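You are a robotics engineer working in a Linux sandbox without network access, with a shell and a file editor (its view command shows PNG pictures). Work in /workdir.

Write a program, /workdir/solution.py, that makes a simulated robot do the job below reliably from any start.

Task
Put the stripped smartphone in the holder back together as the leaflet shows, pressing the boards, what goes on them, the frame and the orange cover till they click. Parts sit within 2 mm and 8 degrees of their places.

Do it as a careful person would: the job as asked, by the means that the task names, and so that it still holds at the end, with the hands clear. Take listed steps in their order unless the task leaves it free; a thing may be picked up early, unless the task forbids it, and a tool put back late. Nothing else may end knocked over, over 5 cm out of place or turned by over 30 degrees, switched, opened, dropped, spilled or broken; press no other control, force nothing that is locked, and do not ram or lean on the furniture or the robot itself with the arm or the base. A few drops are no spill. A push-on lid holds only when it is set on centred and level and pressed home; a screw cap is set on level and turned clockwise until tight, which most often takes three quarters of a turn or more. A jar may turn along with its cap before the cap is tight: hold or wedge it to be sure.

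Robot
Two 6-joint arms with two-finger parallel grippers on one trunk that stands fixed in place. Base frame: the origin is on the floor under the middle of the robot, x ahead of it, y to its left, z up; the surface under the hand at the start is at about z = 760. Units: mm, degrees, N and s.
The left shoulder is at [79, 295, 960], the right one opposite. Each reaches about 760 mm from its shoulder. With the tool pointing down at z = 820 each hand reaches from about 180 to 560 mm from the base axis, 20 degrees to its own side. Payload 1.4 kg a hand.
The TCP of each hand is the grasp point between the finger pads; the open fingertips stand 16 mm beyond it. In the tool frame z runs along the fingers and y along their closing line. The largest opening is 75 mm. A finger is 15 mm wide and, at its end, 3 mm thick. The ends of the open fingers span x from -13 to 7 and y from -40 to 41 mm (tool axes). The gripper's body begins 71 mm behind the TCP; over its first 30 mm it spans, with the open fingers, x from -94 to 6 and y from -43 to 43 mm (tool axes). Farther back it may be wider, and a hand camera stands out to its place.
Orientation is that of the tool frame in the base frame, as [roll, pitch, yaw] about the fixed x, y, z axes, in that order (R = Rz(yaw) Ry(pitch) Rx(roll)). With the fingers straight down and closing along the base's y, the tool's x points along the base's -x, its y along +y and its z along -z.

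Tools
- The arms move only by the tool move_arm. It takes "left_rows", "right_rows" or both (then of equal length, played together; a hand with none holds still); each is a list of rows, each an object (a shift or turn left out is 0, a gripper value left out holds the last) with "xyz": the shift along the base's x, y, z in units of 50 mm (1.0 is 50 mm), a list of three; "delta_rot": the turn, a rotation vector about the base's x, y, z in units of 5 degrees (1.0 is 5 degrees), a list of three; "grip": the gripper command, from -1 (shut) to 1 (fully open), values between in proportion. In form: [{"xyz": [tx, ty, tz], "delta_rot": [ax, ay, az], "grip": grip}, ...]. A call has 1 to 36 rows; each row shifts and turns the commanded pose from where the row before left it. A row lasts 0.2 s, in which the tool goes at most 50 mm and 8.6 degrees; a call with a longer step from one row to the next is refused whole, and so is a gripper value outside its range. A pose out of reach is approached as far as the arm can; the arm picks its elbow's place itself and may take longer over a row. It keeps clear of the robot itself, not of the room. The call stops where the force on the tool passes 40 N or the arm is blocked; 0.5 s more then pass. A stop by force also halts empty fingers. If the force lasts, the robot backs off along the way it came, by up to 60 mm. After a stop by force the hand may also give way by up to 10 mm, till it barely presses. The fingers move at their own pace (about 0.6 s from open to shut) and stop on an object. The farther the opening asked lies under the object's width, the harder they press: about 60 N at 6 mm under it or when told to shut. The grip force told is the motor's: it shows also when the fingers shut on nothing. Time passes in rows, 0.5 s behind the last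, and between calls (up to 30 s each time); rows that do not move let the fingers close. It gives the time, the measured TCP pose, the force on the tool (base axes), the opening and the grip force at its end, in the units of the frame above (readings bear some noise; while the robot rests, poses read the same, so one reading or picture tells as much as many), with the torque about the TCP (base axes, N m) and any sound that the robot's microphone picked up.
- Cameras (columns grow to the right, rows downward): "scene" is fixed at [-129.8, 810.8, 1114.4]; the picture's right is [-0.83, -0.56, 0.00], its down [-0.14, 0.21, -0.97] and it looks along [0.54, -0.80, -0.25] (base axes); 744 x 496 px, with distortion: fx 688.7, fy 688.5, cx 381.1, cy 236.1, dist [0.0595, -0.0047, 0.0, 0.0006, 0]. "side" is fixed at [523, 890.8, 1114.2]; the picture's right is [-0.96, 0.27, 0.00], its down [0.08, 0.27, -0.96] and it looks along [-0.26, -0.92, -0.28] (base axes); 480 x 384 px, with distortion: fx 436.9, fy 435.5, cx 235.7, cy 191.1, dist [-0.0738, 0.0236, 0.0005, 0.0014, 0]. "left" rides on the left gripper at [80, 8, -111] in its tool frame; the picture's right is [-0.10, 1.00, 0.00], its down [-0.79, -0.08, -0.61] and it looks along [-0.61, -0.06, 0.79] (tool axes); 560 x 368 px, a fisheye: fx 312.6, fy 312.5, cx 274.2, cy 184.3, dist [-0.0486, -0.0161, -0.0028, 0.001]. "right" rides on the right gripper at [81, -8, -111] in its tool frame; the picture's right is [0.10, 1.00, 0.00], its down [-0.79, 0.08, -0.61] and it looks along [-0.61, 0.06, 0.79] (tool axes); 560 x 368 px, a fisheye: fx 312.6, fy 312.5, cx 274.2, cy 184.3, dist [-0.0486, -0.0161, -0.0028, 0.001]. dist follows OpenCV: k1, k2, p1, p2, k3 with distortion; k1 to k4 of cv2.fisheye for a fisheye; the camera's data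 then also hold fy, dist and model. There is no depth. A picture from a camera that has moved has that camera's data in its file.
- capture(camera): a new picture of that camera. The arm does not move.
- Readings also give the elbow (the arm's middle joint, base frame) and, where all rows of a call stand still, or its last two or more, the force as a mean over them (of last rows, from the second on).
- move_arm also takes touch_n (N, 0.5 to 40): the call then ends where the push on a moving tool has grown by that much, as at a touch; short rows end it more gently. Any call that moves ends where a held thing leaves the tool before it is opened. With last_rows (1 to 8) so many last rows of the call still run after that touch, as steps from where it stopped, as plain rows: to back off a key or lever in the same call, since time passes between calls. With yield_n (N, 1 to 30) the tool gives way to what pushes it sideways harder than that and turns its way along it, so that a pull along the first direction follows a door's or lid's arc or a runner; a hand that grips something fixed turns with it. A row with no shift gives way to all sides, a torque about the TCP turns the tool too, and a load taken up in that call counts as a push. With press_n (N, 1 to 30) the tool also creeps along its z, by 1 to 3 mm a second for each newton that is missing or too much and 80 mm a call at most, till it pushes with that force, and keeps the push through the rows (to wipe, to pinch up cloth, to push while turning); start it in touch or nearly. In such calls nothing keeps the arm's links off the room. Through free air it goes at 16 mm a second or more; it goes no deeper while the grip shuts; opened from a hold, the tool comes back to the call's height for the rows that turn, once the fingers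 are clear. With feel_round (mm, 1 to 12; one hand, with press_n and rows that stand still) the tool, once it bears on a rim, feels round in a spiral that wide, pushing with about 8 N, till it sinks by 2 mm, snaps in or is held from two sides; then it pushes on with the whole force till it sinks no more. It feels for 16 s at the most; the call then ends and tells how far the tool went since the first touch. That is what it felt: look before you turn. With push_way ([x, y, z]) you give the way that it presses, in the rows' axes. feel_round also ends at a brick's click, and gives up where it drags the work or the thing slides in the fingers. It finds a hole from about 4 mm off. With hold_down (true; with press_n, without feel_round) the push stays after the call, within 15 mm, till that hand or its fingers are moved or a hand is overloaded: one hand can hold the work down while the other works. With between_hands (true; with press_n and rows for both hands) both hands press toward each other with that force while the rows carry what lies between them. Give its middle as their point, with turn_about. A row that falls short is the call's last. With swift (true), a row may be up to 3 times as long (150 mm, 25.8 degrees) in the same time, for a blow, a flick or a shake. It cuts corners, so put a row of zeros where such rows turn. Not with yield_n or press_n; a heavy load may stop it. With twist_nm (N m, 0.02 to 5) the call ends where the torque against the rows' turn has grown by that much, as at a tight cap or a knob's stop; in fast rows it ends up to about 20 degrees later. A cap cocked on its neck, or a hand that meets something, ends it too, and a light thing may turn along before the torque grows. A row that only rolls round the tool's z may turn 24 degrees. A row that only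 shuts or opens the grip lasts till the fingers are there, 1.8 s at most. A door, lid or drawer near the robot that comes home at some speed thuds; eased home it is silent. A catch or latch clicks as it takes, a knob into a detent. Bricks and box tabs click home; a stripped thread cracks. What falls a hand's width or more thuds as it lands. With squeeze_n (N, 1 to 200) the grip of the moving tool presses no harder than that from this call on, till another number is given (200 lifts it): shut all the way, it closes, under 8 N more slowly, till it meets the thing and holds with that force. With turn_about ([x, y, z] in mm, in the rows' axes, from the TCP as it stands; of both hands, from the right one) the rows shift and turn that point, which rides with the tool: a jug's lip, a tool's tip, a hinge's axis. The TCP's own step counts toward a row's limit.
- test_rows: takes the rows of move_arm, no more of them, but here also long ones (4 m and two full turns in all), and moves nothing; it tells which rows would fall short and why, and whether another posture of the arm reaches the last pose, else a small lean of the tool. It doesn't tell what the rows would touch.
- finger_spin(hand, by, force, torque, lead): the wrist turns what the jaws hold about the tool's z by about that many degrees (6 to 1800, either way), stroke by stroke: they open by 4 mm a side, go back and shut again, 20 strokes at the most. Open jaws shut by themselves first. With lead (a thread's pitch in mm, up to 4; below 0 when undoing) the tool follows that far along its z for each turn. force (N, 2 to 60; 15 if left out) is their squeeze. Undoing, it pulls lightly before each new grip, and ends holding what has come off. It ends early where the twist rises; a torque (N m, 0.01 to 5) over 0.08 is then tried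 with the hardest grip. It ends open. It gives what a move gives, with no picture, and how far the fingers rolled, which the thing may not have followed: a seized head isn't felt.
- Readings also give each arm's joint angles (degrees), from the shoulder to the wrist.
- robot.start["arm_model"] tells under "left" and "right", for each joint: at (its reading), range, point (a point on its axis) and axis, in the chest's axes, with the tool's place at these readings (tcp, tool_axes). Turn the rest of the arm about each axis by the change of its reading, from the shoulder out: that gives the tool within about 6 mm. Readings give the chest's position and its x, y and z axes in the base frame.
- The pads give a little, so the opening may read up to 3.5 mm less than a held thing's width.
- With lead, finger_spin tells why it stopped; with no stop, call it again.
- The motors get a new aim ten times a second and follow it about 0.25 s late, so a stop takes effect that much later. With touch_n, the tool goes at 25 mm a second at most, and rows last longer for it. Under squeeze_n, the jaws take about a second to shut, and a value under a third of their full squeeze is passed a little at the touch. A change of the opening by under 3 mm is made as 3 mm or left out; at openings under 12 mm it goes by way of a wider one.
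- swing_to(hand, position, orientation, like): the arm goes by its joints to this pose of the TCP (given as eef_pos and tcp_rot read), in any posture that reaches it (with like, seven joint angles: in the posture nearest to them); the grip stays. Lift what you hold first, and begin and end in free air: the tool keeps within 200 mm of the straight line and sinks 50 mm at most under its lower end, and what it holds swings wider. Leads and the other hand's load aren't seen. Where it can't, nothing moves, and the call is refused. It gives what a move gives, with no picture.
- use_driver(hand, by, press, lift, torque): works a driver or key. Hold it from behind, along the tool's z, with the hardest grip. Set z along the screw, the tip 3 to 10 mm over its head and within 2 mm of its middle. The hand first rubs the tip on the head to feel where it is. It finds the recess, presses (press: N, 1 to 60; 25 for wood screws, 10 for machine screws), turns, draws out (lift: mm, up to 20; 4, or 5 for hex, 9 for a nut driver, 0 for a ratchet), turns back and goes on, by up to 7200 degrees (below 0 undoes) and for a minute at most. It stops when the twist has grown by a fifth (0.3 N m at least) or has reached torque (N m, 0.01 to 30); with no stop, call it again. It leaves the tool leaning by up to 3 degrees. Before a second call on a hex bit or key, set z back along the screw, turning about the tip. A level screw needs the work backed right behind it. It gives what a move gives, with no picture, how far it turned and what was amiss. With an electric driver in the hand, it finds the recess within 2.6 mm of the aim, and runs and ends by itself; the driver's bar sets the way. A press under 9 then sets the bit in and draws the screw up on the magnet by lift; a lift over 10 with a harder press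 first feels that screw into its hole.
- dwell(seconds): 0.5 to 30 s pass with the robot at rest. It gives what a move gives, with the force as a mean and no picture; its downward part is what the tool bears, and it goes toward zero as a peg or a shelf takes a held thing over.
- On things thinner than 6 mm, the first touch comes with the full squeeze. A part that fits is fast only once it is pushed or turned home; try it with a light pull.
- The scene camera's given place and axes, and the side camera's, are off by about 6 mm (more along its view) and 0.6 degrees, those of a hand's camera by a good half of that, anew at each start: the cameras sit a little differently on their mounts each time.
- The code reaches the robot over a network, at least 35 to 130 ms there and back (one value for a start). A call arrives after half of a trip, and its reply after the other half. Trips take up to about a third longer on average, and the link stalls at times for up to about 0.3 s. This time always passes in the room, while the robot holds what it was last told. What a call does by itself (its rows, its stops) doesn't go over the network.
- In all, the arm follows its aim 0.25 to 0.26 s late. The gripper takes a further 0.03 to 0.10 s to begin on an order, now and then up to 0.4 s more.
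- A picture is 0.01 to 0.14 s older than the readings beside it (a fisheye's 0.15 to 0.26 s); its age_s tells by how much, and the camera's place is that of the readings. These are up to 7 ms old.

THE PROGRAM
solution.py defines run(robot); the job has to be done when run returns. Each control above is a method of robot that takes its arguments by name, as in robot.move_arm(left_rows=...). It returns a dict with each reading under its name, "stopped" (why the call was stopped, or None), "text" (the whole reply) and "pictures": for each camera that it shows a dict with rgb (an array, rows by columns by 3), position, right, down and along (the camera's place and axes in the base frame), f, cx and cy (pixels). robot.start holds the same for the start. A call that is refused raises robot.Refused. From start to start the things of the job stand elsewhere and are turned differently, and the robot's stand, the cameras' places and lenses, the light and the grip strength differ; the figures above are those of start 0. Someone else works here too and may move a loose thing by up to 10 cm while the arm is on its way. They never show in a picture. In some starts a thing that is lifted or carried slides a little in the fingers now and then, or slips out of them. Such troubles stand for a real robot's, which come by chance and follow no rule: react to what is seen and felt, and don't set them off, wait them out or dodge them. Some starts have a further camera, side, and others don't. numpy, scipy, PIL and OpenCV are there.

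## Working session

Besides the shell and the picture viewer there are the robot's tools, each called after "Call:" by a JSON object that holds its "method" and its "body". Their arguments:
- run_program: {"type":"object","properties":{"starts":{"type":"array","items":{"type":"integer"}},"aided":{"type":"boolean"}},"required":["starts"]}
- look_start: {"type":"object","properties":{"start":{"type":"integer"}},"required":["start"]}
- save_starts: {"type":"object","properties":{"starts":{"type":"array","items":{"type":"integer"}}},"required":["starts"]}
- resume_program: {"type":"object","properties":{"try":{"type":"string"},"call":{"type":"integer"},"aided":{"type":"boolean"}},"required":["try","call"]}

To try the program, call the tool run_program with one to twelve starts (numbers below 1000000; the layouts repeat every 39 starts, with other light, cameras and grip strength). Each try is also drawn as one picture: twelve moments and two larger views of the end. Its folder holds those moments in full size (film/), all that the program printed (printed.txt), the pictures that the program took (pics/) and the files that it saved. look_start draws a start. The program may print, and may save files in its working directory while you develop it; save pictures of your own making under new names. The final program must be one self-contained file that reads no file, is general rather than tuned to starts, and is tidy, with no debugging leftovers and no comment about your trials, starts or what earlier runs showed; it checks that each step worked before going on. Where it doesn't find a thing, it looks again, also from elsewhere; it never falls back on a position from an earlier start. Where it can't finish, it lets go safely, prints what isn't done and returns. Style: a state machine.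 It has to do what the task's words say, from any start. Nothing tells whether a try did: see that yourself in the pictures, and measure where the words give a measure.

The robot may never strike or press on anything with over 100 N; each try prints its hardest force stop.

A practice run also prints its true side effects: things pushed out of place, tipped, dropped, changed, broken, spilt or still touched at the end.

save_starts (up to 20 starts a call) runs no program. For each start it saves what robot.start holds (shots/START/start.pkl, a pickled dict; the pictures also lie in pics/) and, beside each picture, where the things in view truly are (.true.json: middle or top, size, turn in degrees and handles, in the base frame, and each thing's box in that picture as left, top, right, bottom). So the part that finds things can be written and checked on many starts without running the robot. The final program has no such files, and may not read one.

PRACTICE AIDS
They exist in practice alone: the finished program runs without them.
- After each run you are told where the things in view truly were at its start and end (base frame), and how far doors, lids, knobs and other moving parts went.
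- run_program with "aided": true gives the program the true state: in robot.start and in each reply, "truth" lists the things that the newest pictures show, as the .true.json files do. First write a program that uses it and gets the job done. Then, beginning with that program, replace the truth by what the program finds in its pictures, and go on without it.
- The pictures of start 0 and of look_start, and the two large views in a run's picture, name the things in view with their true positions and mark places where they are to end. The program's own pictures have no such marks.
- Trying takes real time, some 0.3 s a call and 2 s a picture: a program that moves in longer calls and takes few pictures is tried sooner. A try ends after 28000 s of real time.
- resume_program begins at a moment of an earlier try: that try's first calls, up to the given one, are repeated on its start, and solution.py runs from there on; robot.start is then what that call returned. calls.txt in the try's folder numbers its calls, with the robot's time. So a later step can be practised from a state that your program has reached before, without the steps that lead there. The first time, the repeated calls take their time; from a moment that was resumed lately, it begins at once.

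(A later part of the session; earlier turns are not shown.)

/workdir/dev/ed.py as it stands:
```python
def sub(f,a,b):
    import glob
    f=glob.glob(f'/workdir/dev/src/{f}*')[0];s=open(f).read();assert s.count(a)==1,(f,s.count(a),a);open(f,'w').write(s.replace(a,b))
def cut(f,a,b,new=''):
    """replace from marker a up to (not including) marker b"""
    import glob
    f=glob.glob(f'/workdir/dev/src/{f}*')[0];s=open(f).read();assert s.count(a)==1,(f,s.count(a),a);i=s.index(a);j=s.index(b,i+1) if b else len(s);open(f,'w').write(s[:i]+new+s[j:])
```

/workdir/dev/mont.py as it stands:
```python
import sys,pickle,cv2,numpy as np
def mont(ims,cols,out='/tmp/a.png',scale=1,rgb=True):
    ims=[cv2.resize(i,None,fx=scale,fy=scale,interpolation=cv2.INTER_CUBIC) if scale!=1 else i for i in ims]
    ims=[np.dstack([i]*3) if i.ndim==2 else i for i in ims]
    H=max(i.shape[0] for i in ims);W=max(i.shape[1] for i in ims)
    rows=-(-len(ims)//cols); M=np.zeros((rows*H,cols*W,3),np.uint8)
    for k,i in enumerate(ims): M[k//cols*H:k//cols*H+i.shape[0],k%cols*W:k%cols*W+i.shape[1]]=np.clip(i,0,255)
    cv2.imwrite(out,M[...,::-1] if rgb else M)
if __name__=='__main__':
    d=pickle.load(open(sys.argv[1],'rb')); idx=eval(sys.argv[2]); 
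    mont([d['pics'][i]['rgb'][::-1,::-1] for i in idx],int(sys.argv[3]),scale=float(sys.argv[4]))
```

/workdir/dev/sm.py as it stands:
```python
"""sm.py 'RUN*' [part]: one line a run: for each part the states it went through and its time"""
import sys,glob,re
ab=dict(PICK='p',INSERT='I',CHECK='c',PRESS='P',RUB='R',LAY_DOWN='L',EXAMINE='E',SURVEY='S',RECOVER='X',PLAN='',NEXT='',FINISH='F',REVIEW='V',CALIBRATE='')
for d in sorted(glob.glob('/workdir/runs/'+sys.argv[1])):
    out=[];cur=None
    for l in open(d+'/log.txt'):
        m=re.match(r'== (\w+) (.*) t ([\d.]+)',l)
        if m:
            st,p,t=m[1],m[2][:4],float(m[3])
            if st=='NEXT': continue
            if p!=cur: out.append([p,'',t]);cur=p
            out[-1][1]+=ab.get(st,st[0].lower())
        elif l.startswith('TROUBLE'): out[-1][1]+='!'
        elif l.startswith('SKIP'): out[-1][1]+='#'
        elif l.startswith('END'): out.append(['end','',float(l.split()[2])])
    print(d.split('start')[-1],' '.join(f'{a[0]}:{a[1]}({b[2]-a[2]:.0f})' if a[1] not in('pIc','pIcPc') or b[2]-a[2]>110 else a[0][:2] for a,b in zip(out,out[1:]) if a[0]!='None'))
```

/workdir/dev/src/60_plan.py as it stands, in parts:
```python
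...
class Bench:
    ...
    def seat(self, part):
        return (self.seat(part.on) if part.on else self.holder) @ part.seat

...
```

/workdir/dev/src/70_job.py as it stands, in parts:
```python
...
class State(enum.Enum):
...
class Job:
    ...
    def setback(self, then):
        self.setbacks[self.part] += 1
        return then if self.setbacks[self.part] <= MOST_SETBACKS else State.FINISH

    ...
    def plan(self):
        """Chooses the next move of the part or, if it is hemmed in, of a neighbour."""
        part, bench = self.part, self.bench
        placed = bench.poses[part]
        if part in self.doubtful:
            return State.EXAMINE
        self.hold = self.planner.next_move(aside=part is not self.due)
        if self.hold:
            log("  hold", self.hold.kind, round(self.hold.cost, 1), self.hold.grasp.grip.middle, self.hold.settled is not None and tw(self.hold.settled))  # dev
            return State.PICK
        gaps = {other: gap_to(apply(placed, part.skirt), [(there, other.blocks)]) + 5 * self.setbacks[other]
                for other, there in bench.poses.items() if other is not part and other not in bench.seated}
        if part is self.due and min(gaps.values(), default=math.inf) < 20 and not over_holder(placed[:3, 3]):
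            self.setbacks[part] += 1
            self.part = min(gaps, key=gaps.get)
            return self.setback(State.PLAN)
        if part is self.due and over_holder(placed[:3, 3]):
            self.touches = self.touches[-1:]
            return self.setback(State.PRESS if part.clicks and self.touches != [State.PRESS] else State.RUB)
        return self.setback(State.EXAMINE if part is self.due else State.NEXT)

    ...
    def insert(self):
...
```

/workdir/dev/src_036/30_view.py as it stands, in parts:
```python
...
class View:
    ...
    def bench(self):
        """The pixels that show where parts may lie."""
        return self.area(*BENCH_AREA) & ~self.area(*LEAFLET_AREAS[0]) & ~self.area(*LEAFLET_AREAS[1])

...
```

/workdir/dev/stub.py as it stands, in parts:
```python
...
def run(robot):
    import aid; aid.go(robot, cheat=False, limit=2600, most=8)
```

```bash
cd /workdir/dev; sed -n 500,508p /workdir/runs/036_start303/log.txt | cut -c1-150; cat > /tmp/e1.py <<'E'
import sys; sys.path.insert(0,'/workdir/dev')
from ed import *
sub('70','''            self.touches = self.touches[-1:]
            return self.setback(State.PRESS if part.clicks and self.touches != [State.PRESS] else State.RUB)
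''','''            self.touches, aside = self.touches[-1:], np.abs(placed - bench.seat(part))[:2, 3].max()
            pressable = part.clicks and self.touches != [State.PRESS] and aside < 1.5 + 0.25 * self.setbacks[part]
            return self.setback(State.PRESS if pressable else State.RUB)
''')
E
python /tmp/e1.py
```

```text
  sight link strip score 0.91 [  1.92  -4.29  -0.19  -0.44 -10.4    0.1 ]
== PLAN link strip t 1384.2 cpu 129
== RUB link strip t 1384.2 cpu 130
  rubbed [-0.51  1.  ] [-0.96  2.5  -1.49]
  rubbed [-0.51  1.  ] [-3.2   4.03 -1.86]
== CHECK link strip t 1400.0 cpu 130
  fits [0.56 0.74 0.7  0.65 0.23] [  1.97  -3.53   0.08  -0.49 -10.79   0.23]
  sight link strip score 0.74 [  1.97  -3.53   0.08  -0.49 -10.79   0.23]
== PLAN link strip t 1404.8 cpu 131
```

```bash
cd /workdir/dev; cat ../solution.py; sed -i 's/limit=2600, most=8/limit=3200, most=12/' ../solution.py; cp ../solution.py stub.py; rm -rf src_037; cp -r src src_037; python build.py /tmp/built.py; python -m pyflakes /tmp/built.py 2>&1 | head; python t_plan.py 0 2>&1 | tail -8; df -h /workdir | tail -1
```

```text
import sys; sys.path.insert(0,'/workdir/dev')
def run(robot):
    import aid; aid.go(robot, cheat=False, limit=2600, most=8)
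unused: []
undefined: []
2580 lines; longest 142
python3.13: No module named pyflakes
start 0 (475, 175)
  main camera        99 ('left', 1, 180, -3, -12.5, np.float64(21.9), '->', -150.0, -40.0, 60, 0) ('left', 1, 0, 0, -6.3, np.float64(21.9)) 4.7
  time 33
/dev/vda        252G   46G   36G  57% /
```

Call:
{"method": "run_program", "body": {"starts": [311,312,313,314,315,316,317,318,319,320,321,322]}}

```text
start 311: the program ran to its end; ended at 2454 s after 1767 calls; force stops 0; side effects: ph chassis on the floor; ph selfie on the floor; ph motor on the floor; ph charge on the floor; ph jack is still touched; picture: runs/037_start311/film.png
truly, at the start (base frame, mm): earpiece middle [302.0, -155.0, 763.0], turned -24.0 degrees; selfie camera middle [579.0, 97.0, 769.0], turned 53.0 degrees; headphone module middle [364.0, 154.0, 769.0], turned 172.0 degrees; vibration motor middle [365.0, 67.0, 769.0], turned -13.0 degrees; slim battery middle [344.0, -93.0, 769.0], turned 14.0 degrees; logic board middle [525.0, 125.0, 776.0], turned -90.0 degrees; charging board middle [540.0, -145.0, 776.0], turned -90.0 degrees; main camera middle [442.0, -30.0, 769.0], turned 136.0 degrees; wide camera middle [347.0, -141.0, 769.0], turned -69.0 degrees; shield can middle [360.0, 125.0, 775.0], turned -90.0 degrees; sim reader middle [360.0, 5.0, 775.0], turned -90.0 degrees; loudspeaker middle [543.0, -333.0, 769.0], turned -18.0 degrees; link strip middle [408.0, 97.0, 769.0], turned 70.0 degrees; connector clip middle [413.0, -85.0, 775.0], turned -90.0 degrees; mid frame middle [445.0, 281.0, 771.0], turned -176.0 degrees; rear cover middle [415.0, -276.0, 771.0], turned 111.0 degrees
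truly, at the end (base frame, mm): headphone module middle [139.0, -252.0, 860.0], turned 122.0 degrees; slim battery middle [344.0, -93.0, 769.0], turned 14.0 degrees; logic board middle [358.0, 48.0, 769.0], turned -121.0 degrees; charging board middle [619.0, -446.0, 6.0], turned 48.0 degrees; main camera middle [442.0, -30.0, 769.0], turned 136.0 degrees; wide camera middle [347.0, -141.0, 769.0], turned -69.0 degrees; shield can middle [360.0, 125.0, 775.0], turned -90.0 degrees; sim reader middle [360.0, 5.0, 775.0], turned -90.0 degrees; loudspeaker middle [543.0, -333.0, 769.0], turned -18.0 degrees; link strip middle [408.0, 97.0, 769.0], turned 70.0 degrees; connector clip middle [413.0, -85.0, 775.0], turned -90.0 degrees; mid frame middle [445.0, 281.0, 771.0], turned -176.0 degrees; rear cover middle [415.0, -276.0, 771.0], turned 111.0 degrees
Not done: logic board, sim reader, shield can, wide camera, main camera, loudspeaker, battery, link strip, connector clip, mid frame, rear cover

start 312: the program ran to its end; ended at 1355 s after 947 calls; force stops 0; side effects: none; picture: runs/037_start312/film.png
truly, at the start (base frame, mm): earpiece middle [492.0, 318.0, 769.0], turned 104.0 degrees; selfie camera middle [405.0, -130.0, 769.0], turned 54.0 degrees; headphone module middle [312.0, -162.0, 769.0], turned -109.0 degrees; vibration motor middle [362.0, 91.0, 769.0], turned 51.0 degrees; slim battery middle [483.0, -216.0, 769.0], turned -177.0 degrees; logic board middle [475.0, 175.0, 776.0], turned -90.0 degrees; charging board middle [490.0, -95.0, 776.0], turned -90.0 degrees; main camera middle [452.0, 376.0, 766.0], turned 7.0 degrees; wide camera middle [476.0, 225.0, 769.0], turned -7.0 degrees; shield can middle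 [310.0, 175.0, 775.0], turned -90.0 degrees; sim reader middle [310.0, 55.0, 775.0], turned -90.0 degrees; loudspeaker middle [528.0, 175.0, 769.0], turned 100.0 degrees; link strip middle [292.0, 224.0, 769.0], turned 39.0 degrees; connector clip middle [363.0, -35.0, 775.0], turned -90.0 degrees; mid frame middle [385.0, 354.0, 771.0], turned 103.0 degrees; rear cover middle [403.0, -229.0, 771.0], turned -99.0 degrees
truly, at the end (base frame, mm): earpiece middle [460.0, 101.0, 788.0], turned 90.0 degrees; slim battery middle [460.0, 25.0, 788.0], turned -90.0 degrees; logic board middle [460.0, 70.0, 788.0], turned -90.0 degrees; charging board middle [454.0, -14.0, 788.0], turned -90.0 degrees; main camera middle [448.0, 80.0, 791.0], turned -180.0 degrees; wide camera middle [472.0, 81.0, 790.0], turned 1.0 degrees; shield can middle [449.0, 62.0, 789.0], turned -91.0 degrees; sim reader middle [473.0, 62.0, 789.0], turned -88.0 degrees; loudspeaker middle [447.0, -14.0, 790.0], turned 90.0 degrees; link strip middle [462.0, 25.0, 790.0], turned -90.0 degrees; connector clip middle [461.0, 59.0, 793.0], turned -91.0 degrees; mid frame middle [460.0, 40.0, 790.0], turned -90.0 degrees; rear cover middle [460.0, 40.0, 792.0], turned -90.0 degrees; job board middle [405.0, 40.0, 766.0], turned -90.0 degrees; picture frame strut middle [475.0, -626.0, 798.0], turned to 0.0 degrees (shut -88.0, open 0.0); phone chassis middle [460.0, 40.0, 785.0], turned -90.0 degrees
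truly, parts that move: picture frame strut turns from -88 (shut) to 0 (open) degrees: 0 at the start, 0 to 0 on the way, 0 at the end
The phone is assembled.

start 313: the program ran to its end; ended at 1191 s after 818 calls; force stops 0; side effects: none; picture: runs/037_start313/film.png
truly, at the start (base frame, mm): earpiece middle [578.0, 23.0, 769.0], turned 29.0 degrees; selfie camera middle [580.0, 136.0, 769.0], turned -137.0 degrees; headphone module middle [416.0, -3.0, 769.0], turned -114.0 degrees; vibration motor middle [326.0, 218.0, 769.0], turned -169.0 degrees; slim battery middle [347.0, -63.0, 769.0], turned -174.0 degrees; logic board middle [525.0, 225.0, 776.0], turned -90.0 degrees; charging board middle [540.0, -45.0, 776.0], turned -90.0 degrees; main camera middle [365.0, 255.0, 769.0], turned 62.0 degrees; wide camera middle [432.0, 260.0, 769.0], turned 174.0 degrees; shield can middle [360.0, 225.0, 775.0], turned -90.0 degrees; sim reader middle [360.0, 105.0, 775.0], turned -90.0 degrees; loudspeaker middle [569.0, -141.0, 769.0], turned 120.0 degrees; link strip middle [407.0, -88.0, 769.0], turned 84.0 degrees; connector clip middle [413.0, 15.0, 775.0], turned -90.0 degrees; mid frame middle [516.0, 355.0, 771.0], turned -56.0 degrees; rear cover middle [481.0, -211.0, 771.0], turned 93.0 degrees
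truly, at the end (base frame, mm): vibration motor middle [527.0, 35.0, 788.0], turned -152.0 degrees; slim battery middle [510.0, 75.0, 788.0], turned -90.0 degrees; logic board middle [510.0, 121.0, 788.0], turned -90.0 degrees; charging board middle [504.0, 36.0, 788.0], turned -90.0 degrees; main camera middle [498.0, 131.0, 791.0], turned -1.0 degrees; wide camera middle [522.0, 131.0, 790.0], turned 179.0 degrees; shield can middle [498.0, 112.0, 789.0], turned -90.0 degrees; sim reader middle [523.0, 113.0, 789.0], turned -89.0 degrees; link strip middle [511.0, 75.0, 790.0], turned 90.0 degrees; connector clip middle [511.0, 110.0, 793.0], turned -90.0 degrees; mid frame middle [510.0, 90.0, 790.0], turned -90.0 degrees; rear cover middle [510.0, 90.0, 792.0], turned -90.0 degrees; job board middle [455.0, 90.0, 766.0], turned -90.0 degrees; picture frame strut middle [525.0, -576.0, 798.0], turned to 0.0 degrees (shut -88.0, open 0.0); phone chassis middle [510.0, 90.0, 785.0], turned -90.0 degrees; phone holder middle [510.0, 83.0, 775.0], turned -90.0 degrees
truly, parts that move: picture frame strut turns from -88 (shut) to 0 (open) degrees: 0 at the start, 0 to 0 on the way, 0 at the end
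The phone is assembled.

start 314: the program ran to its end; ended at 1898 s after 1160 calls; force stops 0; side effects: none; picture: runs/037_start314/film.png
truly, at the start (base frame, mm): earpiece middle [484.0, -223.0, 769.0], turned 69.0 degrees; selfie camera middle [391.0, -156.0, 769.0], turned 73.0 degrees; headphone module middle [336.0, -49.0, 769.0], turned -8.0 degrees; vibration motor middle [295.0, -149.0, 769.0], turned 94.0 degrees; slim battery middle [377.0, -290.0, 769.0], turned 175.0 degrees; logic board middle [475.0, 125.0, 776.0], turned -90.0 degrees; charging board middle [490.0, -145.0, 776.0], turned -90.0 degrees; main camera middle [265.0, 84.0, 767.0], turned 83.0 degrees; wide camera middle [385.0, -221.0, 769.0], turned 96.0 degrees; shield can middle [310.0, 125.0, 775.0], turned -90.0 degrees; sim reader middle [310.0, 5.0, 775.0], turned -90.0 degrees; loudspeaker middle [331.0, 115.0, 769.0], turned 173.0 degrees; link strip middle [358.0, -95.0, 769.0], turned -5.0 degrees; connector clip middle [363.0, -85.0, 775.0], turned -90.0 degrees; mid frame middle [313.0, 206.0, 771.0], turned 156.0 degrees; rear cover middle [496.0, -342.0, 769.0], turned 36.0 degrees
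truly, at the end (base frame, mm): headphone module middle [477.0, 48.0, 788.0], turned 90.0 degrees; slim battery middle [461.0, -25.0, 788.0], turned -90.0 degrees; logic board middle [460.0, 21.0, 788.0], turned -89.0 degrees; charging board middle [455.0, -64.0, 788.0], turned -90.0 degrees; main camera middle [264.0, 84.0, 766.0], turned 90.0 degrees; wide camera middle [472.0, 32.0, 790.0], turned 90.0 degrees; shield can middle [449.0, 12.0, 789.0], turned -91.0 degrees; sim reader middle [474.0, 13.0, 789.0], turned -90.0 degrees; loudspeaker middle [448.0, -64.0, 790.0], turned 90.0 degrees; link strip middle [462.0, -25.0, 790.0], turned 91.0 degrees; connector clip middle [462.0, 10.0, 793.0], turned -90.0 degrees; mid frame middle [461.0, -10.0, 790.0], turned -90.0 degrees; rear cover middle [461.0, -10.0, 792.0], turned -90.0 degrees; job board middle [406.0, -10.0, 766.0], turned -90.0 degrees; phone chassis middle [461.0, -10.0, 785.0], turned -90.0 degrees; phone holder middle [461.0, -17.0, 775.0], turned -90.0 degrees
Not done: main camera

start 315: the program ran to its end; ended at 2472 s after 1628 calls; force stops 0; side effects: none; picture: runs/037_start315/film.png
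truly, at the start (base frame, mm): earpiece middle [434.0, 54.0, 769.0], turned 150.0 degrees; selfie camera middle [410.0, -225.0, 769.0], turned -22.0 degrees; headphone module middle [409.0, -20.0, 769.0], turned -89.0 degrees; vibration motor middle [622.0, -150.0, 769.0], turned 135.0 degrees; slim battery middle [419.0, -297.0, 769.0], turned 141.0 degrees; logic board middle [575.0, 75.0, 776.0], turned -90.0 degrees; charging board middle [590.0, -195.0, 776.0], turned -90.0 degrees; main camera middle [445.0, -19.0, 769.0], turned 14.0 degrees; wide camera middle [378.0, -221.0, 769.0], turned 84.0 degrees; shield can middle [410.0, 75.0, 775.0], turned -90.0 degrees; sim reader middle [410.0, -45.0, 775.0], turned -90.0 degrees; loudspeaker middle [363.0, -31.0, 766.0], turned 165.0 degrees; link strip middle [512.0, 124.0, 769.0], turned -173.0 degrees; connector clip middle [463.0, -135.0, 775.0], turned -90.0 degrees; mid frame middle [505.0, 199.0, 771.0], turned 177.0 degrees; rear cover middle [611.0, -311.0, 771.0], turned 41.0 degrees
truly, at the end (base frame, mm): earpiece middle [566.0, 16.0, 792.0], turned 95.0 degrees; headphone module middle [583.0, 14.0, 793.0], turned -85.0 degrees; slim battery middle [572.0, -60.0, 791.0], turned -85.0 degrees; logic board middle [569.0, -14.0, 792.0], turned -85.0 degrees; charging board middle [570.0, -99.0, 789.0], turned -84.0 degrees; main camera middle [555.0, -5.0, 794.0], turned 5.0 degrees; wide camera middle [580.0, -3.0, 795.0], turned 94.0 degrees; shield can middle [558.0, -24.0, 792.0], turned -85.0 degrees; sim reader middle [582.0, -21.0, 793.0], turned -90.0 degrees; loudspeaker middle [563.0, -100.0, 791.0], turned -85.0 degrees; link strip middle [574.0, -60.0, 792.0], turned -85.0 degrees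; connector clip middle [571.0, -25.0, 796.0], turned -86.0 degrees; mid frame middle [571.0, -45.0, 793.0], turned -85.0 degrees; rear cover middle [509.0, -70.0, 783.0], turned -90.0 degrees; job board middle [505.0, -60.0, 766.0], turned -90.0 degrees
Not done: rear cover

start 316: the program ran to its end; ended at 3368 s after 2251 calls; force stops 0; side effects: none; picture: runs/037_start316/film.png
truly, at the start (base frame, mm): earpiece middle [239.0, -95.0, 769.0], turned 141.0 degrees; selfie camera middle [259.0, 274.0, 769.0], turned -8.0 degrees; headphone module middle [242.0, 89.0, 769.0], turned 87.0 degrees; vibration motor middle [347.0, -72.0, 769.0], turned 177.0 degrees; slim battery middle [242.0, -5.0, 769.0], turned 69.0 degrees; logic board middle [425.0, 225.0, 776.0], turned -90.0 degrees; charging board middle [440.0, -45.0, 776.0], turned -90.0 degrees; main camera middle [298.0, -102.0, 769.0], turned 30.0 degrees; wide camera middle [329.0, 406.0, 769.0], turned 25.0 degrees; shield can middle [260.0, 225.0, 775.0], turned -90.0 degrees; sim reader middle [260.0, 105.0, 775.0], turned -90.0 degrees; loudspeaker middle [332.0, 226.0, 769.0], turned -19.0 degrees; link strip middle [389.0, -254.0, 763.0], turned -15.0 degrees; connector clip middle [313.0, 15.0, 775.0], turned -90.0 degrees; mid frame middle [282.0, 339.0, 771.0], turned 14.0 degrees; rear cover middle [424.0, -132.0, 771.0], turned 8.0 degrees
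truly, at the end (base frame, mm): selfie camera middle [394.0, 149.0, 788.0], turned 0.0 degrees; slim battery middle [411.0, 75.0, 788.0], turned -90.0 degrees; logic board middle [411.0, 120.0, 788.0], turned -90.0 degrees; charging board middle [405.0, 36.0, 788.0], turned -90.0 degrees; main camera middle [399.0, 130.0, 791.0], turned 0.0 degrees; wide camera middle [423.0, 131.0, 790.0], turned 1.0 degrees; shield can middle [400.0, 112.0, 789.0], turned -89.0 degrees; sim reader middle [424.0, 112.0, 789.0], turned -90.0 degrees; loudspeaker middle [398.0, 36.0, 790.0], turned -91.0 degrees; link strip middle [417.0, 64.0, 795.0], turned 95.0 degrees; connector clip middle [412.0, 109.0, 793.0], turned -88.0 degrees; mid frame middle [411.0, 90.0, 790.0], turned -90.0 degrees; rear cover middle [321.0, -88.0, 771.0], turned 30.0 degrees; picture frame strut middle [425.0, -576.0, 798.0], turned to 0.0 degrees (shut -88.0, open 0.0); job board middle [355.0, 90.0, 766.0], turned -90.0 degrees; phone chassis middle [411.0, 90.0, 785.0], turned -90.0 degrees
truly, parts that move: picture frame strut turns from -88 (shut) to 0 (open) degrees: 0 at the start, 0 to 0 on the way, 0 at the end
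Not done: link strip, rear cover

start 317: the program ran to its end; ended at 1882 s after 1310 calls; force stops 0; side effects: none; picture: runs/037_start317/film.png
truly, at the start (base frame, mm): earpiece middle [399.0, 136.0, 769.0], turned -82.0 degrees; selfie camera middle [390.0, 23.0, 769.0], turned -38.0 degrees; headphone module middle [591.0, 99.0, 769.0], turned 37.0 degrees; vibration motor middle [483.0, 110.0, 769.0], turned 39.0 degrees; slim battery middle [401.0, -228.0, 769.0], turned 119.0 degrees; logic board middle [575.0, 125.0, 776.0], turned -90.0 degrees; charging board middle [590.0, -145.0, 776.0], turned -90.0 degrees; main camera middle [448.0, 114.0, 769.0], turned -175.0 degrees; wide camera middle [502.0, -1.0, 769.0], turned 92.0 degrees; shield can middle [410.0, 125.0, 775.0], turned -90.0 degrees; sim reader middle [410.0, 5.0, 775.0], turned -90.0 degrees; loudspeaker middle [358.0, -138.0, 763.0], turned -28.0 degrees; link strip middle [431.0, -132.0, 769.0], turned 14.0 degrees; connector clip middle [463.0, -85.0, 775.0], turned -90.0 degrees; mid frame middle [513.0, 207.0, 771.0], turned -158.0 degrees; rear cover middle [537.0, -261.0, 771.0], turned -112.0 degrees
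truly, at the end (base frame, mm): slim battery middle [559.0, -25.0, 788.0], turned -90.0 degrees; logic board middle [560.0, 21.0, 788.0], turned -91.0 degrees; charging board middle [554.0, -64.0, 788.0], turned -91.0 degrees; main camera middle [547.0, 31.0, 791.0], turned 179.0 degrees; wide camera middle [572.0, 31.0, 790.0], turned 90.0 degrees; shield can middle [548.0, 13.0, 789.0], turned -89.0 degrees; sim reader middle [573.0, 13.0, 789.0], turned -91.0 degrees; loudspeaker middle [547.0, -64.0, 790.0], turned -91.0 degrees; link strip middle [561.0, -25.0, 790.0], turned 90.0 degrees; connector clip middle [561.0, 10.0, 793.0], turned -91.0 degrees; mid frame middle [560.0, -10.0, 790.0], turned -90.0 degrees; rear cover middle [560.0, -10.0, 792.0], turned -90.0 degrees
The phone is assembled.

start 318: the program ran to its end; ended at 2070 s after 1273 calls; force stops 1, the hardest at 40 N; side effects: none; picture: runs/037_start318/film.png
truly, at the start (base frame, mm): earpiece middle [307.0, 141.0, 769.0], turned -158.0 degrees; selfie camera middle [456.0, 75.0, 769.0], turned 114.0 degrees; headphone module middle [212.0, -38.0, 764.0], turned 90.0 degrees; vibration motor middle [299.0, 22.0, 769.0], turned -17.0 degrees; slim battery middle [243.0, -256.0, 769.0], turned -157.0 degrees; logic board middle [425.0, 75.0, 776.0], turned -90.0 degrees; charging board middle [440.0, -195.0, 776.0], turned -90.0 degrees; main camera middle [394.0, 118.0, 769.0], turned -16.0 degrees; wide camera middle [334.0, 195.0, 769.0], turned 168.0 degrees; shield can middle [260.0, 75.0, 775.0], turned -90.0 degrees; sim reader middle [260.0, -45.0, 775.0], turned -90.0 degrees; loudspeaker middle [248.0, -196.0, 769.0], turned 131.0 degrees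; link strip middle [329.0, -297.0, 769.0], turned 94.0 degrees; connector clip middle [313.0, -135.0, 775.0], turned -90.0 degrees; mid frame middle [416.0, 224.0, 771.0], turned -125.0 degrees; rear cover middle [472.0, -317.0, 771.0], turned -14.0 degrees
truly, at the end (base frame, mm): earpiece middle [410.0, 1.0, 788.0], turned -90.0 degrees; selfie camera middle [393.0, -1.0, 788.0], turned 89.0 degrees; slim battery middle [410.0, -75.0, 788.0], turned -90.0 degrees; logic board middle [410.0, -30.0, 788.0], turned -90.0 degrees; charging board middle [404.0, -114.0, 788.0], turned -91.0 degrees; main camera middle [398.0, -20.0, 791.0], turned -1.0 degrees; wide camera middle [422.0, -19.0, 790.0], turned 180.0 degrees; shield can middle [399.0, -38.0, 789.0], turned -90.0 degrees; sim reader middle [448.0, -30.0, 784.0], turned 179.0 degrees; loudspeaker middle [397.0, -114.0, 790.0], turned 89.0 degrees; link strip middle [411.0, -75.0, 790.0], turned 90.0 degrees; connector clip middle [411.0, -41.0, 793.0], turned -88.0 degrees; mid frame middle [410.0, -60.0, 790.0], turned -90.0 degrees; rear cover middle [410.0, -60.0, 792.0], turned -91.0 degrees; job board middle [355.0, -60.0, 766.0], turned -90.0 degrees; phone chassis middle [410.0, -60.0, 785.0], turned -90.0 degrees
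Not done: sim reader

start 319: the program ran to its end; ended at 1938 s after 1329 calls; force stops 3, the hardest at 40 N; side effects: none; picture: runs/037_start319/film.png
truly, at the start (base frame, mm): earpiece middle [575.0, 58.0, 769.0], turned 164.0 degrees; selfie camera middle [389.0, 232.0, 769.0], turned 40.0 degrees; headphone module middle [457.0, 252.0, 769.0], turned -72.0 degrees; vibration motor middle [388.0, 16.0, 769.0], turned -179.0 degrees; slim battery middle [340.0, -267.0, 769.0], turned 46.0 degrees; logic board middle [525.0, 75.0, 776.0], turned -90.0 degrees; charging board middle [540.0, -195.0, 776.0], turned -90.0 degrees; main camera middle [421.0, 212.0, 769.0], turned 87.0 degrees; wide camera middle [574.0, -32.0, 769.0], turned -10.0 degrees; shield can middle [360.0, 75.0, 775.0], turned -90.0 degrees; sim reader middle [360.0, -45.0, 775.0], turned -90.0 degrees; loudspeaker middle [437.0, -221.0, 769.0], turned 175.0 degrees; link strip middle [403.0, -295.0, 769.0], turned 73.0 degrees; connector clip middle [413.0, -135.0, 775.0], turned -90.0 degrees; mid frame middle [548.0, 271.0, 770.0], turned 180.0 degrees; rear cover middle [551.0, -368.0, 771.0], turned -39.0 degrees
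truly, at the end (base frame, mm): earpiece middle [510.0, 1.0, 788.0], turned -90.0 degrees; selfie camera middle [493.0, 0.0, 788.0], turned -180.0 degrees; headphone module middle [527.0, -2.0, 788.0], turned -90.0 degrees; vibration motor middle [527.0, -115.0, 788.0], turned 136.0 degrees; slim battery middle [510.0, -75.0, 788.0], turned -90.0 degrees; logic board middle [510.0, -29.0, 788.0], turned -90.0 degrees; charging board middle [504.0, -114.0, 788.0], turned -90.0 degrees; main camera middle [497.0, -19.0, 791.0], turned 89.0 degrees; wide camera middle [522.0, -19.0, 790.0], turned 89.0 degrees; shield can middle [498.0, -38.0, 789.0], turned -89.0 degrees; sim reader middle [523.0, -37.0, 789.0], turned -90.0 degrees; loudspeaker middle [497.0, -114.0, 790.0], turned 91.0 degrees; link strip middle [511.0, -75.0, 790.0], turned -90.0 degrees; connector clip middle [511.0, -40.0, 793.0], turned -90.0 degrees; mid frame middle [510.0, -60.0, 790.0], turned -90.0 degrees; rear cover middle [510.0, -60.0, 792.0], turned -90.0 degrees
The phone is assembled.

start 320: the program ran to its end; ended at 1863 s after 1256 calls; force stops 0; side effects: none; picture: runs/037_start320/film.png
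truly, at the start (base frame, mm): earpiece middle [406.0, 50.0, 769.0], turned -177.0 degrees; selfie camera middle [418.0, -153.0, 769.0], turned 40.0 degrees; headphone module middle [448.0, -155.0, 769.0], turned -63.0 degrees; vibration motor middle [433.0, 287.0, 769.0], turned -117.0 degrees; slim battery middle [380.0, -82.0, 769.0], turned 138.0 degrees; logic board middle [575.0, 225.0, 776.0], turned -90.0 degrees; charging board middle [590.0, -45.0, 776.0], turned -90.0 degrees; main camera middle [478.0, 315.0, 769.0], turned -17.0 degrees; wide camera middle [406.0, 302.0, 769.0], turned 130.0 degrees; shield can middle [410.0, 225.0, 775.0], turned -90.0 degrees; sim reader middle [410.0, 105.0, 775.0], turned -90.0 degrees; loudspeaker middle [463.0, 98.0, 769.0], turned 119.0 degrees; link strip middle [367.0, 45.0, 766.0], turned 103.0 degrees; connector clip middle [463.0, 15.0, 775.0], turned -90.0 degrees; mid frame middle [587.0, 392.0, 771.0], turned -90.0 degrees; rear cover middle [555.0, -215.0, 771.0], turned 86.0 degrees
truly, at the end (base frame, mm): vibration motor middle [577.0, 35.0, 788.0], turned -111.0 degrees; slim battery middle [559.0, 75.0, 788.0], turned -90.0 degrees; logic board middle [560.0, 121.0, 788.0], turned -90.0 degrees; charging board middle [554.0, 36.0, 788.0], turned -90.0 degrees; main camera middle [547.0, 131.0, 791.0], turned 180.0 degrees; wide camera middle [572.0, 131.0, 790.0], turned 90.0 degrees; shield can middle [548.0, 112.0, 789.0], turned -91.0 degrees; sim reader middle [573.0, 113.0, 789.0], turned -92.0 degrees; loudspeaker middle [547.0, 36.0, 790.0], turned 91.0 degrees; link strip middle [561.0, 75.0, 790.0], turned -92.0 degrees; connector clip middle [561.0, 110.0, 793.0], turned -90.0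 degrees; mid frame middle [560.0, 90.0, 790.0], turned -90.0 degrees; rear cover middle [560.0, 90.0, 792.0], turned -90.0 degrees; job board middle [505.0, 90.0, 766.0], turned -90.0 degrees; picture frame strut middle [575.0, -576.0, 798.0], turned to 0.0 degrees (shut -88.0, open 0.0); phone chassis middle [560.0, 90.0, 785.0], turned -90.0 degrees
truly, parts that move: picture frame strut turns from -88 (shut) to 0 (open) degrees: 0 at the start, 0 to 0 on the way, 0 at the end
The phone is assembled.

start 321: the program ran to its end; ended at 2223 s after 1535 calls; force stops 0; side effects: none; picture: runs/037_start321/film.png
truly, at the start (base frame, mm): earpiece middle [576.0, 38.0, 769.0], turned -174.0 degrees; selfie camera middle [518.0, -50.0, 769.0], turned 86.0 degrees; headphone module middle [565.0, 368.0, 769.0], turned 43.0 degrees; vibration motor middle [310.0, 284.0, 763.0], turned -26.0 degrees; slim battery middle [355.0, -10.0, 769.0], turned 29.0 degrees; logic board middle [525.0, 275.0, 776.0], turned -90.0 degrees; charging board middle [540.0, 5.0, 776.0], turned -90.0 degrees; main camera middle [443.0, 441.0, 769.0], turned 71.0 degrees; wide camera middle [324.0, 246.0, 769.0], turned 101.0 degrees; shield can middle [360.0, 275.0, 775.0], turned -90.0 degrees; sim reader middle [360.0, 155.0, 775.0], turned -90.0 degrees; loudspeaker middle [427.0, 29.0, 769.0], turned 16.0 degrees; link strip middle [393.0, 154.0, 769.0], turned 134.0 degrees; connector clip middle [413.0, 65.0, 775.0], turned -90.0 degrees; mid frame middle [570.0, 458.0, 769.0], turned -25.0 degrees; rear cover middle [480.0, -165.0, 771.0], turned 106.0 degrees
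truly, at the end (base frame, mm): slim battery middle [573.0, 117.0, 780.0], turned -90.0 degrees; logic board middle [573.0, 162.0, 780.0], turned -90.0 degrees; link strip middle [574.0, 117.0, 781.0], turned -90.0 degrees; mid frame middle [573.0, 132.0, 782.0], turned -90.0 degrees; rear cover middle [498.0, 148.0, 789.0], turned -104.0 degrees; job board middle [455.0, 140.0, 766.0], turned -90.0 degrees; picture frame strut middle [525.0, -526.0, 798.0], turned to 0.0 degrees (shut -88.0, open 0.0); phone holder middle [510.0, 133.0, 775.0], turned -90.0 degrees; picture frame middle [603.0, -526.0, 818.0], turned 90.0 degrees; phone chassis middle [571.0, 132.0, 777.0], turned -90.0 degrees
truly, parts that move: picture frame strut turns from -88 (shut) to 0 (open) degrees: 0 at the start, 0 to 0 on the way, 0 at the end
Not done: rear cover

start 322: the program ran to its end; ended at 1445 s after 886 calls; force stops 1, the hardest at 40 N; side effects: none; picture: runs/037_start322/film.png
truly, at the start (base frame, mm): earpiece middle [468.0, 273.0, 769.0], turned -139.0 degrees; selfie camera middle [352.0, 0.0, 769.0], turned 159.0 degrees; headphone module middle [402.0, 139.0, 769.0], turned -16.0 degrees; vibration motor middle [309.0, 100.0, 769.0], turned 55.0 degrees; slim battery middle [285.0, -214.0, 769.0], turned -70.0 degrees; logic board middle [475.0, 125.0, 776.0], turned -90.0 degrees; charging board middle [490.0, -145.0, 776.0], turned -90.0 degrees; main camera middle [276.0, 123.0, 769.0], turned 68.0 degrees; wide camera middle [461.0, 168.0, 769.0], turned 142.0 degrees; shield can middle [310.0, 125.0, 775.0], turned -90.0 degrees; sim reader middle [310.0, 5.0, 775.0], turned -90.0 degrees; loudspeaker middle [518.0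, 118.0, 769.0], turned -83.0 degrees; link strip middle [380.0, -283.0, 769.0], turned -86.0 degrees; connector clip middle [363.0, -85.0, 775.0], turned -90.0 degrees; mid frame middle [352.0, 263.0, 771.0], turned 158.0 degrees; rear cover middle [450.0, -255.0, 771.0], turned -90.0 degrees
truly, at the end (base frame, mm): earpiece middle [460.0, 52.0, 788.0], turned -90.0 degrees; selfie camera middle [443.0, 50.0, 788.0], turned 180.0 degrees; headphone module middle [477.0, 49.0, 788.0], turned -90.0 degrees; vibration motor middle [477.0, -64.0, 788.0], turned -2.0 degrees; slim battery middle [460.0, -24.0, 788.0], turned -90.0 degrees; logic board middle [460.0, 21.0, 788.0], turned -91.0 degrees; charging board middle [454.0, -63.0, 788.0], turned -89.0 degrees; main camera middle [447.0, 31.0, 791.0], turned 0.0 degrees; wide camera middle [472.0, 31.0, 790.0], turned 90.0 degrees; shield can middle [448.0, 13.0, 789.0], turned -90.0 degrees; sim reader middle [473.0, 13.0, 789.0], turned -90.0 degrees; loudspeaker middle [447.0, -64.0, 790.0], turned -89.0 degrees; link strip middle [461.0, -24.0, 790.0], turned -90.0 degrees; connector clip middle [461.0, 10.0, 793.0], turned -91.0 degrees; mid frame middle [460.0, -9.0, 790.0], turned -90.0 degrees; rear cover middle [460.0, -9.0, 792.0], turned -90.0 degrees
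The phone is assembled.
```

```bash
cd /workdir/dev; python sm.py '037*' | cut -c1-420
```

```text
311 he self:EpIc(98) earp:EpLEpLEpLEpLEpLEpIc(392) vi char:apIc(80) logi:pIcRcRcpILpLpIcpILpILpILpIcRcRcpILpIcpIF(1686)
312 he se ea vibr:pIc(160) char:apIc(69) lo si sh wi main:EpLpIc(102) lo ba link:apIcPc(92) co mi re
313 he se ea vi char:a(6) self:cRc(29) char:apIc(84) lo si sh wi ma lo ba link:apIcPc(79) co mi re
314 he se ea vibr:ppIc(64) char:apIc(80) lo si sh wi main:ESESESESESSE#(423) lo ba link:a(13) conn:pL(50) link:ppXEpXEpIcPc(268) co mi rear:EpLpIc(116)
315 head:pIc(111) self:pILpIc(266) ea vibr:EpIc(131) char:apIc(64) lo si sh wi main:pIc(132) loud:EpLpIc(178) ba link:apIcPc(94) co mid :pLpIcPcRcPc(319) rear:pLpILpIcEScEEEEEEEE#(622)
316 he se ea vi char:apIc(79) lo si sh wide:EpIc(77) ma lo batt:ppLpIc(140) link:apIcpXcEScEEEEEEE#(428) conn:pIc(121) mid :pIcPcRcpIcPcRcpIcPcRcpIc(553) rear:pIcPcpIcPcpIcPcpIcPcpIcPcpIcPcpIcPcpIcPcpIcPcpIcPcpLV(1265) mid :cPc(20)
317 head:pEpLEpIc(154) self:pILpIc(274) earp:pLpIc(87) vi char:apIc(63) lo si sh wi ma loud:EpIc(79) ba link:a(6) earp:cpLpIc(136) link:apI!XLpLpIcPc(210) co mid :pLpIc(187) re
318 head:EpXEpXESEpLEpLEpLEpIc(411) self:pEpXE(54) logi:pL(46) se ea vi char:apIc(76) lo sim :pIcEScEScEScESc#(461) sh wi ma lo ba link:apIcPc(73) conn:pESpIcPc(166) mi rear:pIcPc(121)
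319 he se earp:pESEpLpIc(252) vi char:apIc(97) lo sim :pILpIcPc(349) sh wide:EpIcp!XcpLpIc(237) ma lo ba link:a!XEpIcPc(91) co mid :pLpIc(99) rear:ppLpIc(160)
320 head:pLpIc(149) se earp:EpIc(77) vibr:pIc(155) char:apIc(111) lo sim :EpIcRcpIcPc(208) sh wide:EpIc(73) main:EpIc(71) lo batt:pI!XEppLpIc(207) link:aEpIcPc(102) conn:ppIc(68) mid :pXEpLpIc(187) rear:pLpIc(126)
321 head:ppLpIc(148) self:pLpIc(114) earp:EpIc(122) vibr:EpXEpIc(183) char:apIc(66) lo sim :pILpIcPc(206) sh wide:EpIc(71) ma lo ba link:apIcPc(78) co mi rear:pLpILpIcEERcEScEScE#(722)
322 he se ea vi char:apIc(85) lo si sh wi ma lo ba link:a(16) self:cEEpLEpLEpLEpIc(281) link:apIcPc(80) co mid :pLpIc(89) re
```

```bash
cd /workdir/dev; grep -n -E "^==" /workdir/runs/037_start311/log.txt | awk '{print $1,$2,$3,$(NF-2)}' | sed 's/:==//' | tr '\n' ';' | cut -c1-3000
```

```text
1 CALIBRATE None 0;2 SURVEY None 40.5;19 NEXT None 40.5;20 PLAN headphone 40.5;22 PICK headphone 40.5;29 INSERT headphone 90.1;38 CHECK headphone 125.7;41 NEXT headphone 133.6;42 PLAN selfie 133.6;43 EXAMINE selfie 133.6;45 PLAN selfie 142.2;47 PICK selfie 142.2;57 INSERT selfie 170.2;68 CHECK selfie 224.8;71 NEXT selfie 231.5;72 PLAN earpiece 231.5;73 EXAMINE earpiece 231.5;75 PLAN earpiece 243.9;77 PICK earpiece 243.9;87 LAY_DOWN earpiece 280.2;89 NEXT earpiece 299.5;90 PLAN earpiece 299.5;91 EXAMINE earpiece 299.5;93 PLAN earpiece 310.8;95 PICK earpiece 310.8;105 LAY_DOWN earpiece 351.4;107 NEXT earpiece 368.4;108 PLAN earpiece 368.4;109 EXAMINE earpiece 368.4;111 PLAN earpiece 382.1;113 PICK earpiece 382.1;123 LAY_DOWN earpiece 417.4;125 NEXT earpiece 434.7;126 PLAN earpiece 434.7;127 EXAMINE earpiece 434.7;130 PLAN earpiece 446.3;132 PICK earpiece 446.3;141 LAY_DOWN earpiece 486.1;143 NEXT earpiece 505.4;144 PLAN earpiece 505.4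;145 EXAMINE earpiece 505.4;147 PLAN earpiece 517.6;149 PICK earpiece 517.6;156 LAY_DOWN earpiece 539.5;158 NEXT earpiece 557.2;159 PLAN earpiece 557.2;160 EXAMINE earpiece 557.2;162 PLAN earpiece 570.2;164 PICK earpiece 570.2;171 INSERT earpiece 587.6;180 CHECK earpiece 617.3;183 NEXT earpiece 624.0;184 PLAN vibration 624.0;186 PICK vibration 624.0;193 INSERT vibration 647.0;202 CHECK vibration 681.7;205 NEXT vibration 688.1;206 AUDIT charging 688.1;215 NEXT charging 700.2;216 PLAN charging 700.2;218 PICK charging 700.2;225 INSERT charging 719.8;243 CHECK charging 768.1;244 NEXT charging 768.1;245 PLAN logic 768.1;247 PICK logic 768.1;254 INSERT logic 791.2;272 CHECK logic 854.0;275 RUB logic 860.5;278 CHECK logic 873.0;281 RUB logic 878.9;285 CHECK logic 897.1;288 PLAN logic 903.9;290 PICK logic 903.9;297 INSERT logic 924.1;327 LAY_DOWN logic 1038.7;329 NEXT logic 1055.9;330 PLAN logic 1055.9;332 PICK logic 1055.9;339 LAY_DOWN logic 1079.1;341 NEXT logic 1096.1;342 PLAN logic 1096.1;344 PICK logic 1096.1;351 INSERT logic 1113.4;368 CHECK logic 1175.3;373 PLAN logic 1190.3;375 PICK logic 1190.3;382 INSERT logic 1211.8;418 LAY_DOWN logic 1359.6;420 NEXT logic 1378.6;421 PLAN logic 1378.6;423 PICK logic 1378.6;430 INSERT logic 1398.6;462 LAY_DOWN logic 1516.0;464 NEXT logic 1534.6;465 PLAN logic 1534.6;467 PICK logic 1534.6;474 INSERT logic 1554.1;505 LAY_DOWN logic 1721.2;507 NEXT logic 1740.3;508 PLAN logic 1740.3;510 PICK logic 1740.3;517 INSERT logic 1760.7;535 CHECK logic 1823.6;540 RUB logic 1838.6;543 CHECK logic 1858.2;546 RUB logic 1865.8;550 CHECK logic 1888.6;555 PLAN logic 1906.0;557 PICK logic 1906.0;564 INSERT logic 1928.3;607 LAY_DOWN logic 2079.7;609 NEXT logic 2097.8;610 PLAN logic 2097.8;612 PICK logic 2097.8;622 INSERT logic 2121.7;660 CHECK logic 2280.8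;665 PLAN logic 2298.8;667 PICK logic 2298.8;674 INSERT logic 2324.7;710 FINISH logic 2432.0;
```

```bash
cd /workdir/dev; sed -n 225,326p /workdir/runs/037_start311/log.txt | cut -c1-170
```

```text
== INSERT charging board t 719.8 cpu 91
  q [ 21.3   58.36  54.29  68.62  88.46 114.19]
  held share 0.73 like 0.16 [-0.07  0.35  0.35  1.73  0.78 -0.28]
  settled 0.51
  landed 2 [0.39 0.06 2.8 ] -> [ 1.36 -0.97 -0.3 ] yaw -0.2
  dragged 0 [0.09 0.82 1.27 2.67]
  dragged 1 [1.29]
  cornered [ 1. -1.] [ 0.33 -1.97 -0.39] yaw -0.0
  lift short 6.27 7.1
  held share 0.72 like 0.16 [ 0.05 -0.05 -0.14  0.    0.39 -0.11]
  settled 0.24
  landed 1 [ 0.14 -0.44  3.7 ] -> [-0.13 -1.12 -0.3 ] yaw -0.3
  dragged 1 [2.36]
  dragged 0 [-1.18  0.3   3.49]
  cornered [-1. -1.] [ 1.29  0.94 -0.69] yaw -0.2
  level [-1.16 -0.93 -0.08  1.09  0.07 -0.07]
  pressed [ 2.  -0.7 22.6] True [-4.84 -3.82 -6.56]
  opened 5.0 0.1 [3.19 0.22 0.24] {'snap': 1, 'pop': 0}
== CHECK charging board t 768.1 cpu 92
== NEXT charging board t 768.1 cpu 92
== PLAN logic board t 768.1 cpu 92
  hold ('left', 0, 90, -2) -4.9 (0, 0.1) False
== PICK logic board t 768.1 cpu 95
  spot 0.7 [-0.8  -0.01  0.    0.    0.    0.58]
  near share 0.72 like 0.45 [0.09 0.02 0.01 0.   0.   0.05]
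  near share 0.72 like 0.44 [ 0.03 -0.02  0.01 -0.   -0.    0.11]
  at grasp 3 [ 1.06  0.54 -0.08  0.19  0.23  0.22] [ 12.16  53.05  74.28  47.43  77.1  102.44]
  held share 0.71 like 0.18 [ 0.03 -0.05  0.84  0.75  0.6  -0.03]
  shut -1.2 out 2.4 3.0
== INSERT logic board t 791.2 cpu 96
  q [ 24.68  54.36  64.46  51.89  77.79 115.09]
  held share 0.71 like 0.27 [-0.   -0.09  0.01 -0.24  0.48  0.18]
  settled 2.61
  landed 4 [-0.01 -0.25  3.38] -> [ 0.11 -2.02 -0.3 ] yaw -0.0
  dragged 0 [-1.82 -0.96  0.99  4.41]
  dragged 1 [-1.9  -1.13  0.63  1.4   2.2   3.15  4.52]
  cornered [1. 1.] [ 4.17  2.92 -0.66] yaw 0.3
  held share 0.69 like 0.27 [ 0.57  0.97 -2.06 -0.62  0.51 -0.07]
  settled 2.88
  landed 4 [ 0.53 -0.54  3.75] -> [-1.62 -0.89 -0.4 ] yaw 0.1
  dragged 1 [-1.06  0.2   0.94  3.43]
  dragged 0 [1.78]
  cornered [-1.  1.] [ 1.03 -0.12 -0.56] yaw 0.1
  level [-1.73  0.11 -0.26 -0.62 -0.21 -0.06]
  pressed [ 1.7 -0.3 18.7] False [-5.49  2.36 -6.72]
  pressed [-3.1  2.1 19. ] False [-5.53  1.52 -6.72]
  opened 9.2 0.2 [0.59 0.29 0.89] {'snap': 1, 'pop': 0}
== CHECK logic board t 854.0 cpu 97
  fits [0.42 0.39 0.25 0.12 0.17] [-1.75  0.15 -0.2  -2.68  3.82  1.26]
  sight logic board score 0.42 [-1.75  0.15 -0.2  -2.68  3.82  1.26]
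== RUB logic board t 860.5 cpu 98
  rubbed [1.  0.1] [ 0.99  1.31 -1.28]
  rubbed [1.  0.1] [ 6.18  0.51 -1.02]
== CHECK logic board t 873.0 cpu 98
  fits [0.59 0.8  0.79 0.31 0.29] [ 1.4   0.57 -3.03 -0.52 -0.03 -0.29]
  sight logic board score 0.80 [ 1.4   0.57 -3.03 -0.52 -0.03 -0.29]
== RUB logic board t 878.9 cpu 99
  rubbed [-1.   -0.35] [-2.11 -1.51 -1.03]
  rubbed [-1.   -0.35] [-2.49 -1.95 -0.85]
  rubbed [-1.   -0.35] [-6.59 -2.68 -0.91]
== CHECK logic board t 897.1 cpu 99
  fits [0.27 0.82 0.31 0.51 0.17] [-3.06 -0.62 -3.06 -0.94  0.01 -0.53]
  sight logic board score 0.82 [-3.06 -0.62 -3.06 -0.94  0.01 -0.53]
== PLAN logic board t 903.9 cpu 99
  hold ('left', 1, 0, 1) 2.4 (-23.3, 0.1) False
== PICK logic board t 903.9 cpu 104
  spot on holder 0.66 0.58 [ 0.08  0.02  0.01  0.89 -0.21 -0.07]
  near share 0.66 like 0.63 [ 0.   -0.06 -0.    0.    0.    0.05]
  near share 0.55 like 0.52 [-0.01 -0.27 -0.    0.   -0.    0.83]
  at grasp 2 [-0.21  0.75  0.28  0.2  -0.08  0.74] [34.21 60.1  53.06 55.89 97.34 33.49]
  held share 0.59 like 0.45 [-0.01 -0.03  0.21  0.06  0.25 -0.13]
  shut -1.2 out 2.9 3.4
== INSERT logic board t 924.1 cpu 105
  q [33.88 61.29 47.36 61.39 97.32 33.78]
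  held share 0.52 like 0.46 [-0.31 -0.07  0.29 -0.12  0.11  0.09]
  settled 1.41
  landed 8 [ 0.13 -0.63  4.59] -> [-0.1  0.7 -0.3] yaw 0.3
  dragged 0 [-0.17  1.01  2.9 ]
  slid 1 [0.68 6.35] [7.17 6.35]
  lift short 4.66 7.1
  held share 0.57 like 0.46 [ 0.1   0.15 -0.41  0.06  0.55  0.11]
  settled 1.78
  landed 2 [-0.13  0.46  3.95] -> [-1.49  1.17 -0.3 ] yaw 0.1
  dragged 1 [2.42]
  slid 0 [0.18] [0.18 8.86]
  held share 0.56 like 0.47 [ 0.71  0.23 -0.23  0.2   0.56  0.25]
  landed 5 [-0.56  0.23  3.29] -> [-0.38  0.02 -0.04] yaw -0.0
  dragged 0 [0.59 1.35 4.01]
  slid 1 [-1.06  3.49] [6.45 3.49]
  held share 0.58 like 0.43 [ 0.53  0.02 -0.44  0.04 -0.43 -0.04]
  settled 0.1
  landed 4 [-0.04 -0.65  4.07] -> [-1.36 -0.   -0.3 ] yaw -0.0
  dragged 1 [-1.37 -0.36  1.79  5.22]
  slid 0 [0.56 5.32] [5.32 6.08]
  held share 0.57 like 0.44 [ 0.54 -0.05 -0.46  0.   -0.16  0.13]
  settled 2.11
  landed 8 [-0.3  -0.64  2.5 ] -> [-2.05  0.66 -0.54] yaw 0.2
  dragged 0 [-4.47 -2.54 -1.98  1.01  1.82  2.33  2.82  3.19]
  dragged 1 [2.98]
  cornered [1. 1.] [ 0.51  1.9  -0.79] yaw 0.3
  level [ 0.65  3.13  1.03 -1.24  0.16  0.67]
  lift short 3.49 7.1
```

```bash
cd /workdir/dev; cat zv.py hv.py lv.py
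```

```text
"""zv.py RUN n..: holder region with the seated outline of the chassis drawn in"""
from pre import *
from mont import mont
ims=[]
for a in sys.argv[1:]:
    if 'start' in a: V={v.n:v for v in loadviews(a)};continue
    v=V[int(a)];im=cv2.resize(np.clip(v.rgb*1.4,0,255).astype(np.uint8),None,fx=2.2,fy=2.2,interpolation=cv2.INTER_CUBIC)
    pts=np.vstack([Shape((59.5,140.5),(0,0),None,corner=9).rim(4)[0]]);pts=np.column_stack([pts,np.full(len(pts),21.6)])
    for P_,c in ((pts,(255,0,255)),(BENCH_EDGES[::3,:3],(0,255,0))):
        for x,y in v.pixels(P_): cv2.circle(im,(int(x*2.2+.6),int(y*2.2+.6)),1,c,-1)
    im=im[:480,:900];cv2.putText(im,a,(2,13),0,.5,(255,255,0),1);ims.append(im)
mont(ims,2)
"""hv.py RUN x y n..: views cropped round a point of the phone"""
from pre import *
from mont import mont
V={v.n:v for v in loadviews(sys.argv[1])};p=np.array([float(sys.argv[2]),float(sys.argv[3]),23.]);ims=[]
for a in sys.argv[4:]:
    v=V[int(a)];c=v.pixels(p[None])[0];s=np.linalg.norm(v.eye-p)/312*1;k=7*s
    im=cv2.warpAffine(np.clip(v.rgb*1.3,0,255).astype(np.uint8),np.array([[k,0,150-k*c[0]],[0,k,150-k*c[1]]]),(300,300),flags=cv2.INTER_CUBIC)
    cv2.circle(im,(150,150),2,(0,255,0),-1);cv2.putText(im,a,(2,13),0,.5,(255,255,0),1);ims.append(im)
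mont(ims,6)
"""lv.py RUN part [k0 k1]: call numbers of the views of a part"""
from pre import *
V=[v for v in loadviews(sys.argv[1]) if v.tag[1] and v.tag[1].startswith(sys.argv[2])]
print(*[f'{v.n}{"h"*(v.held is not None)}' for v in V][slice(*map(int,sys.argv[3:])) if sys.argv[3:] else slice(None)])
```

```bash
cd /workdir/dev; python lv.py 037_start311 charging; python lv.py 037_start311 logic 0 24
```

```text
411 413 415 417 419 423 427 429h 432h 435h 439h 447h 452h 455h 462h 465h
473 476 480 482h 485h 488h 494h 508h 512h 518h 526h 529h 536 538 540 549 551 553 567 569 571 573 576 578h
```

```bash
cd /workdir/dev; python zv.py 037_start311 485 494 508 518 526 538; python -c "
import cv2;print(cv2.imread('/tmp/a.png').shape)"
```

```text
(1440, 1800, 3)
```

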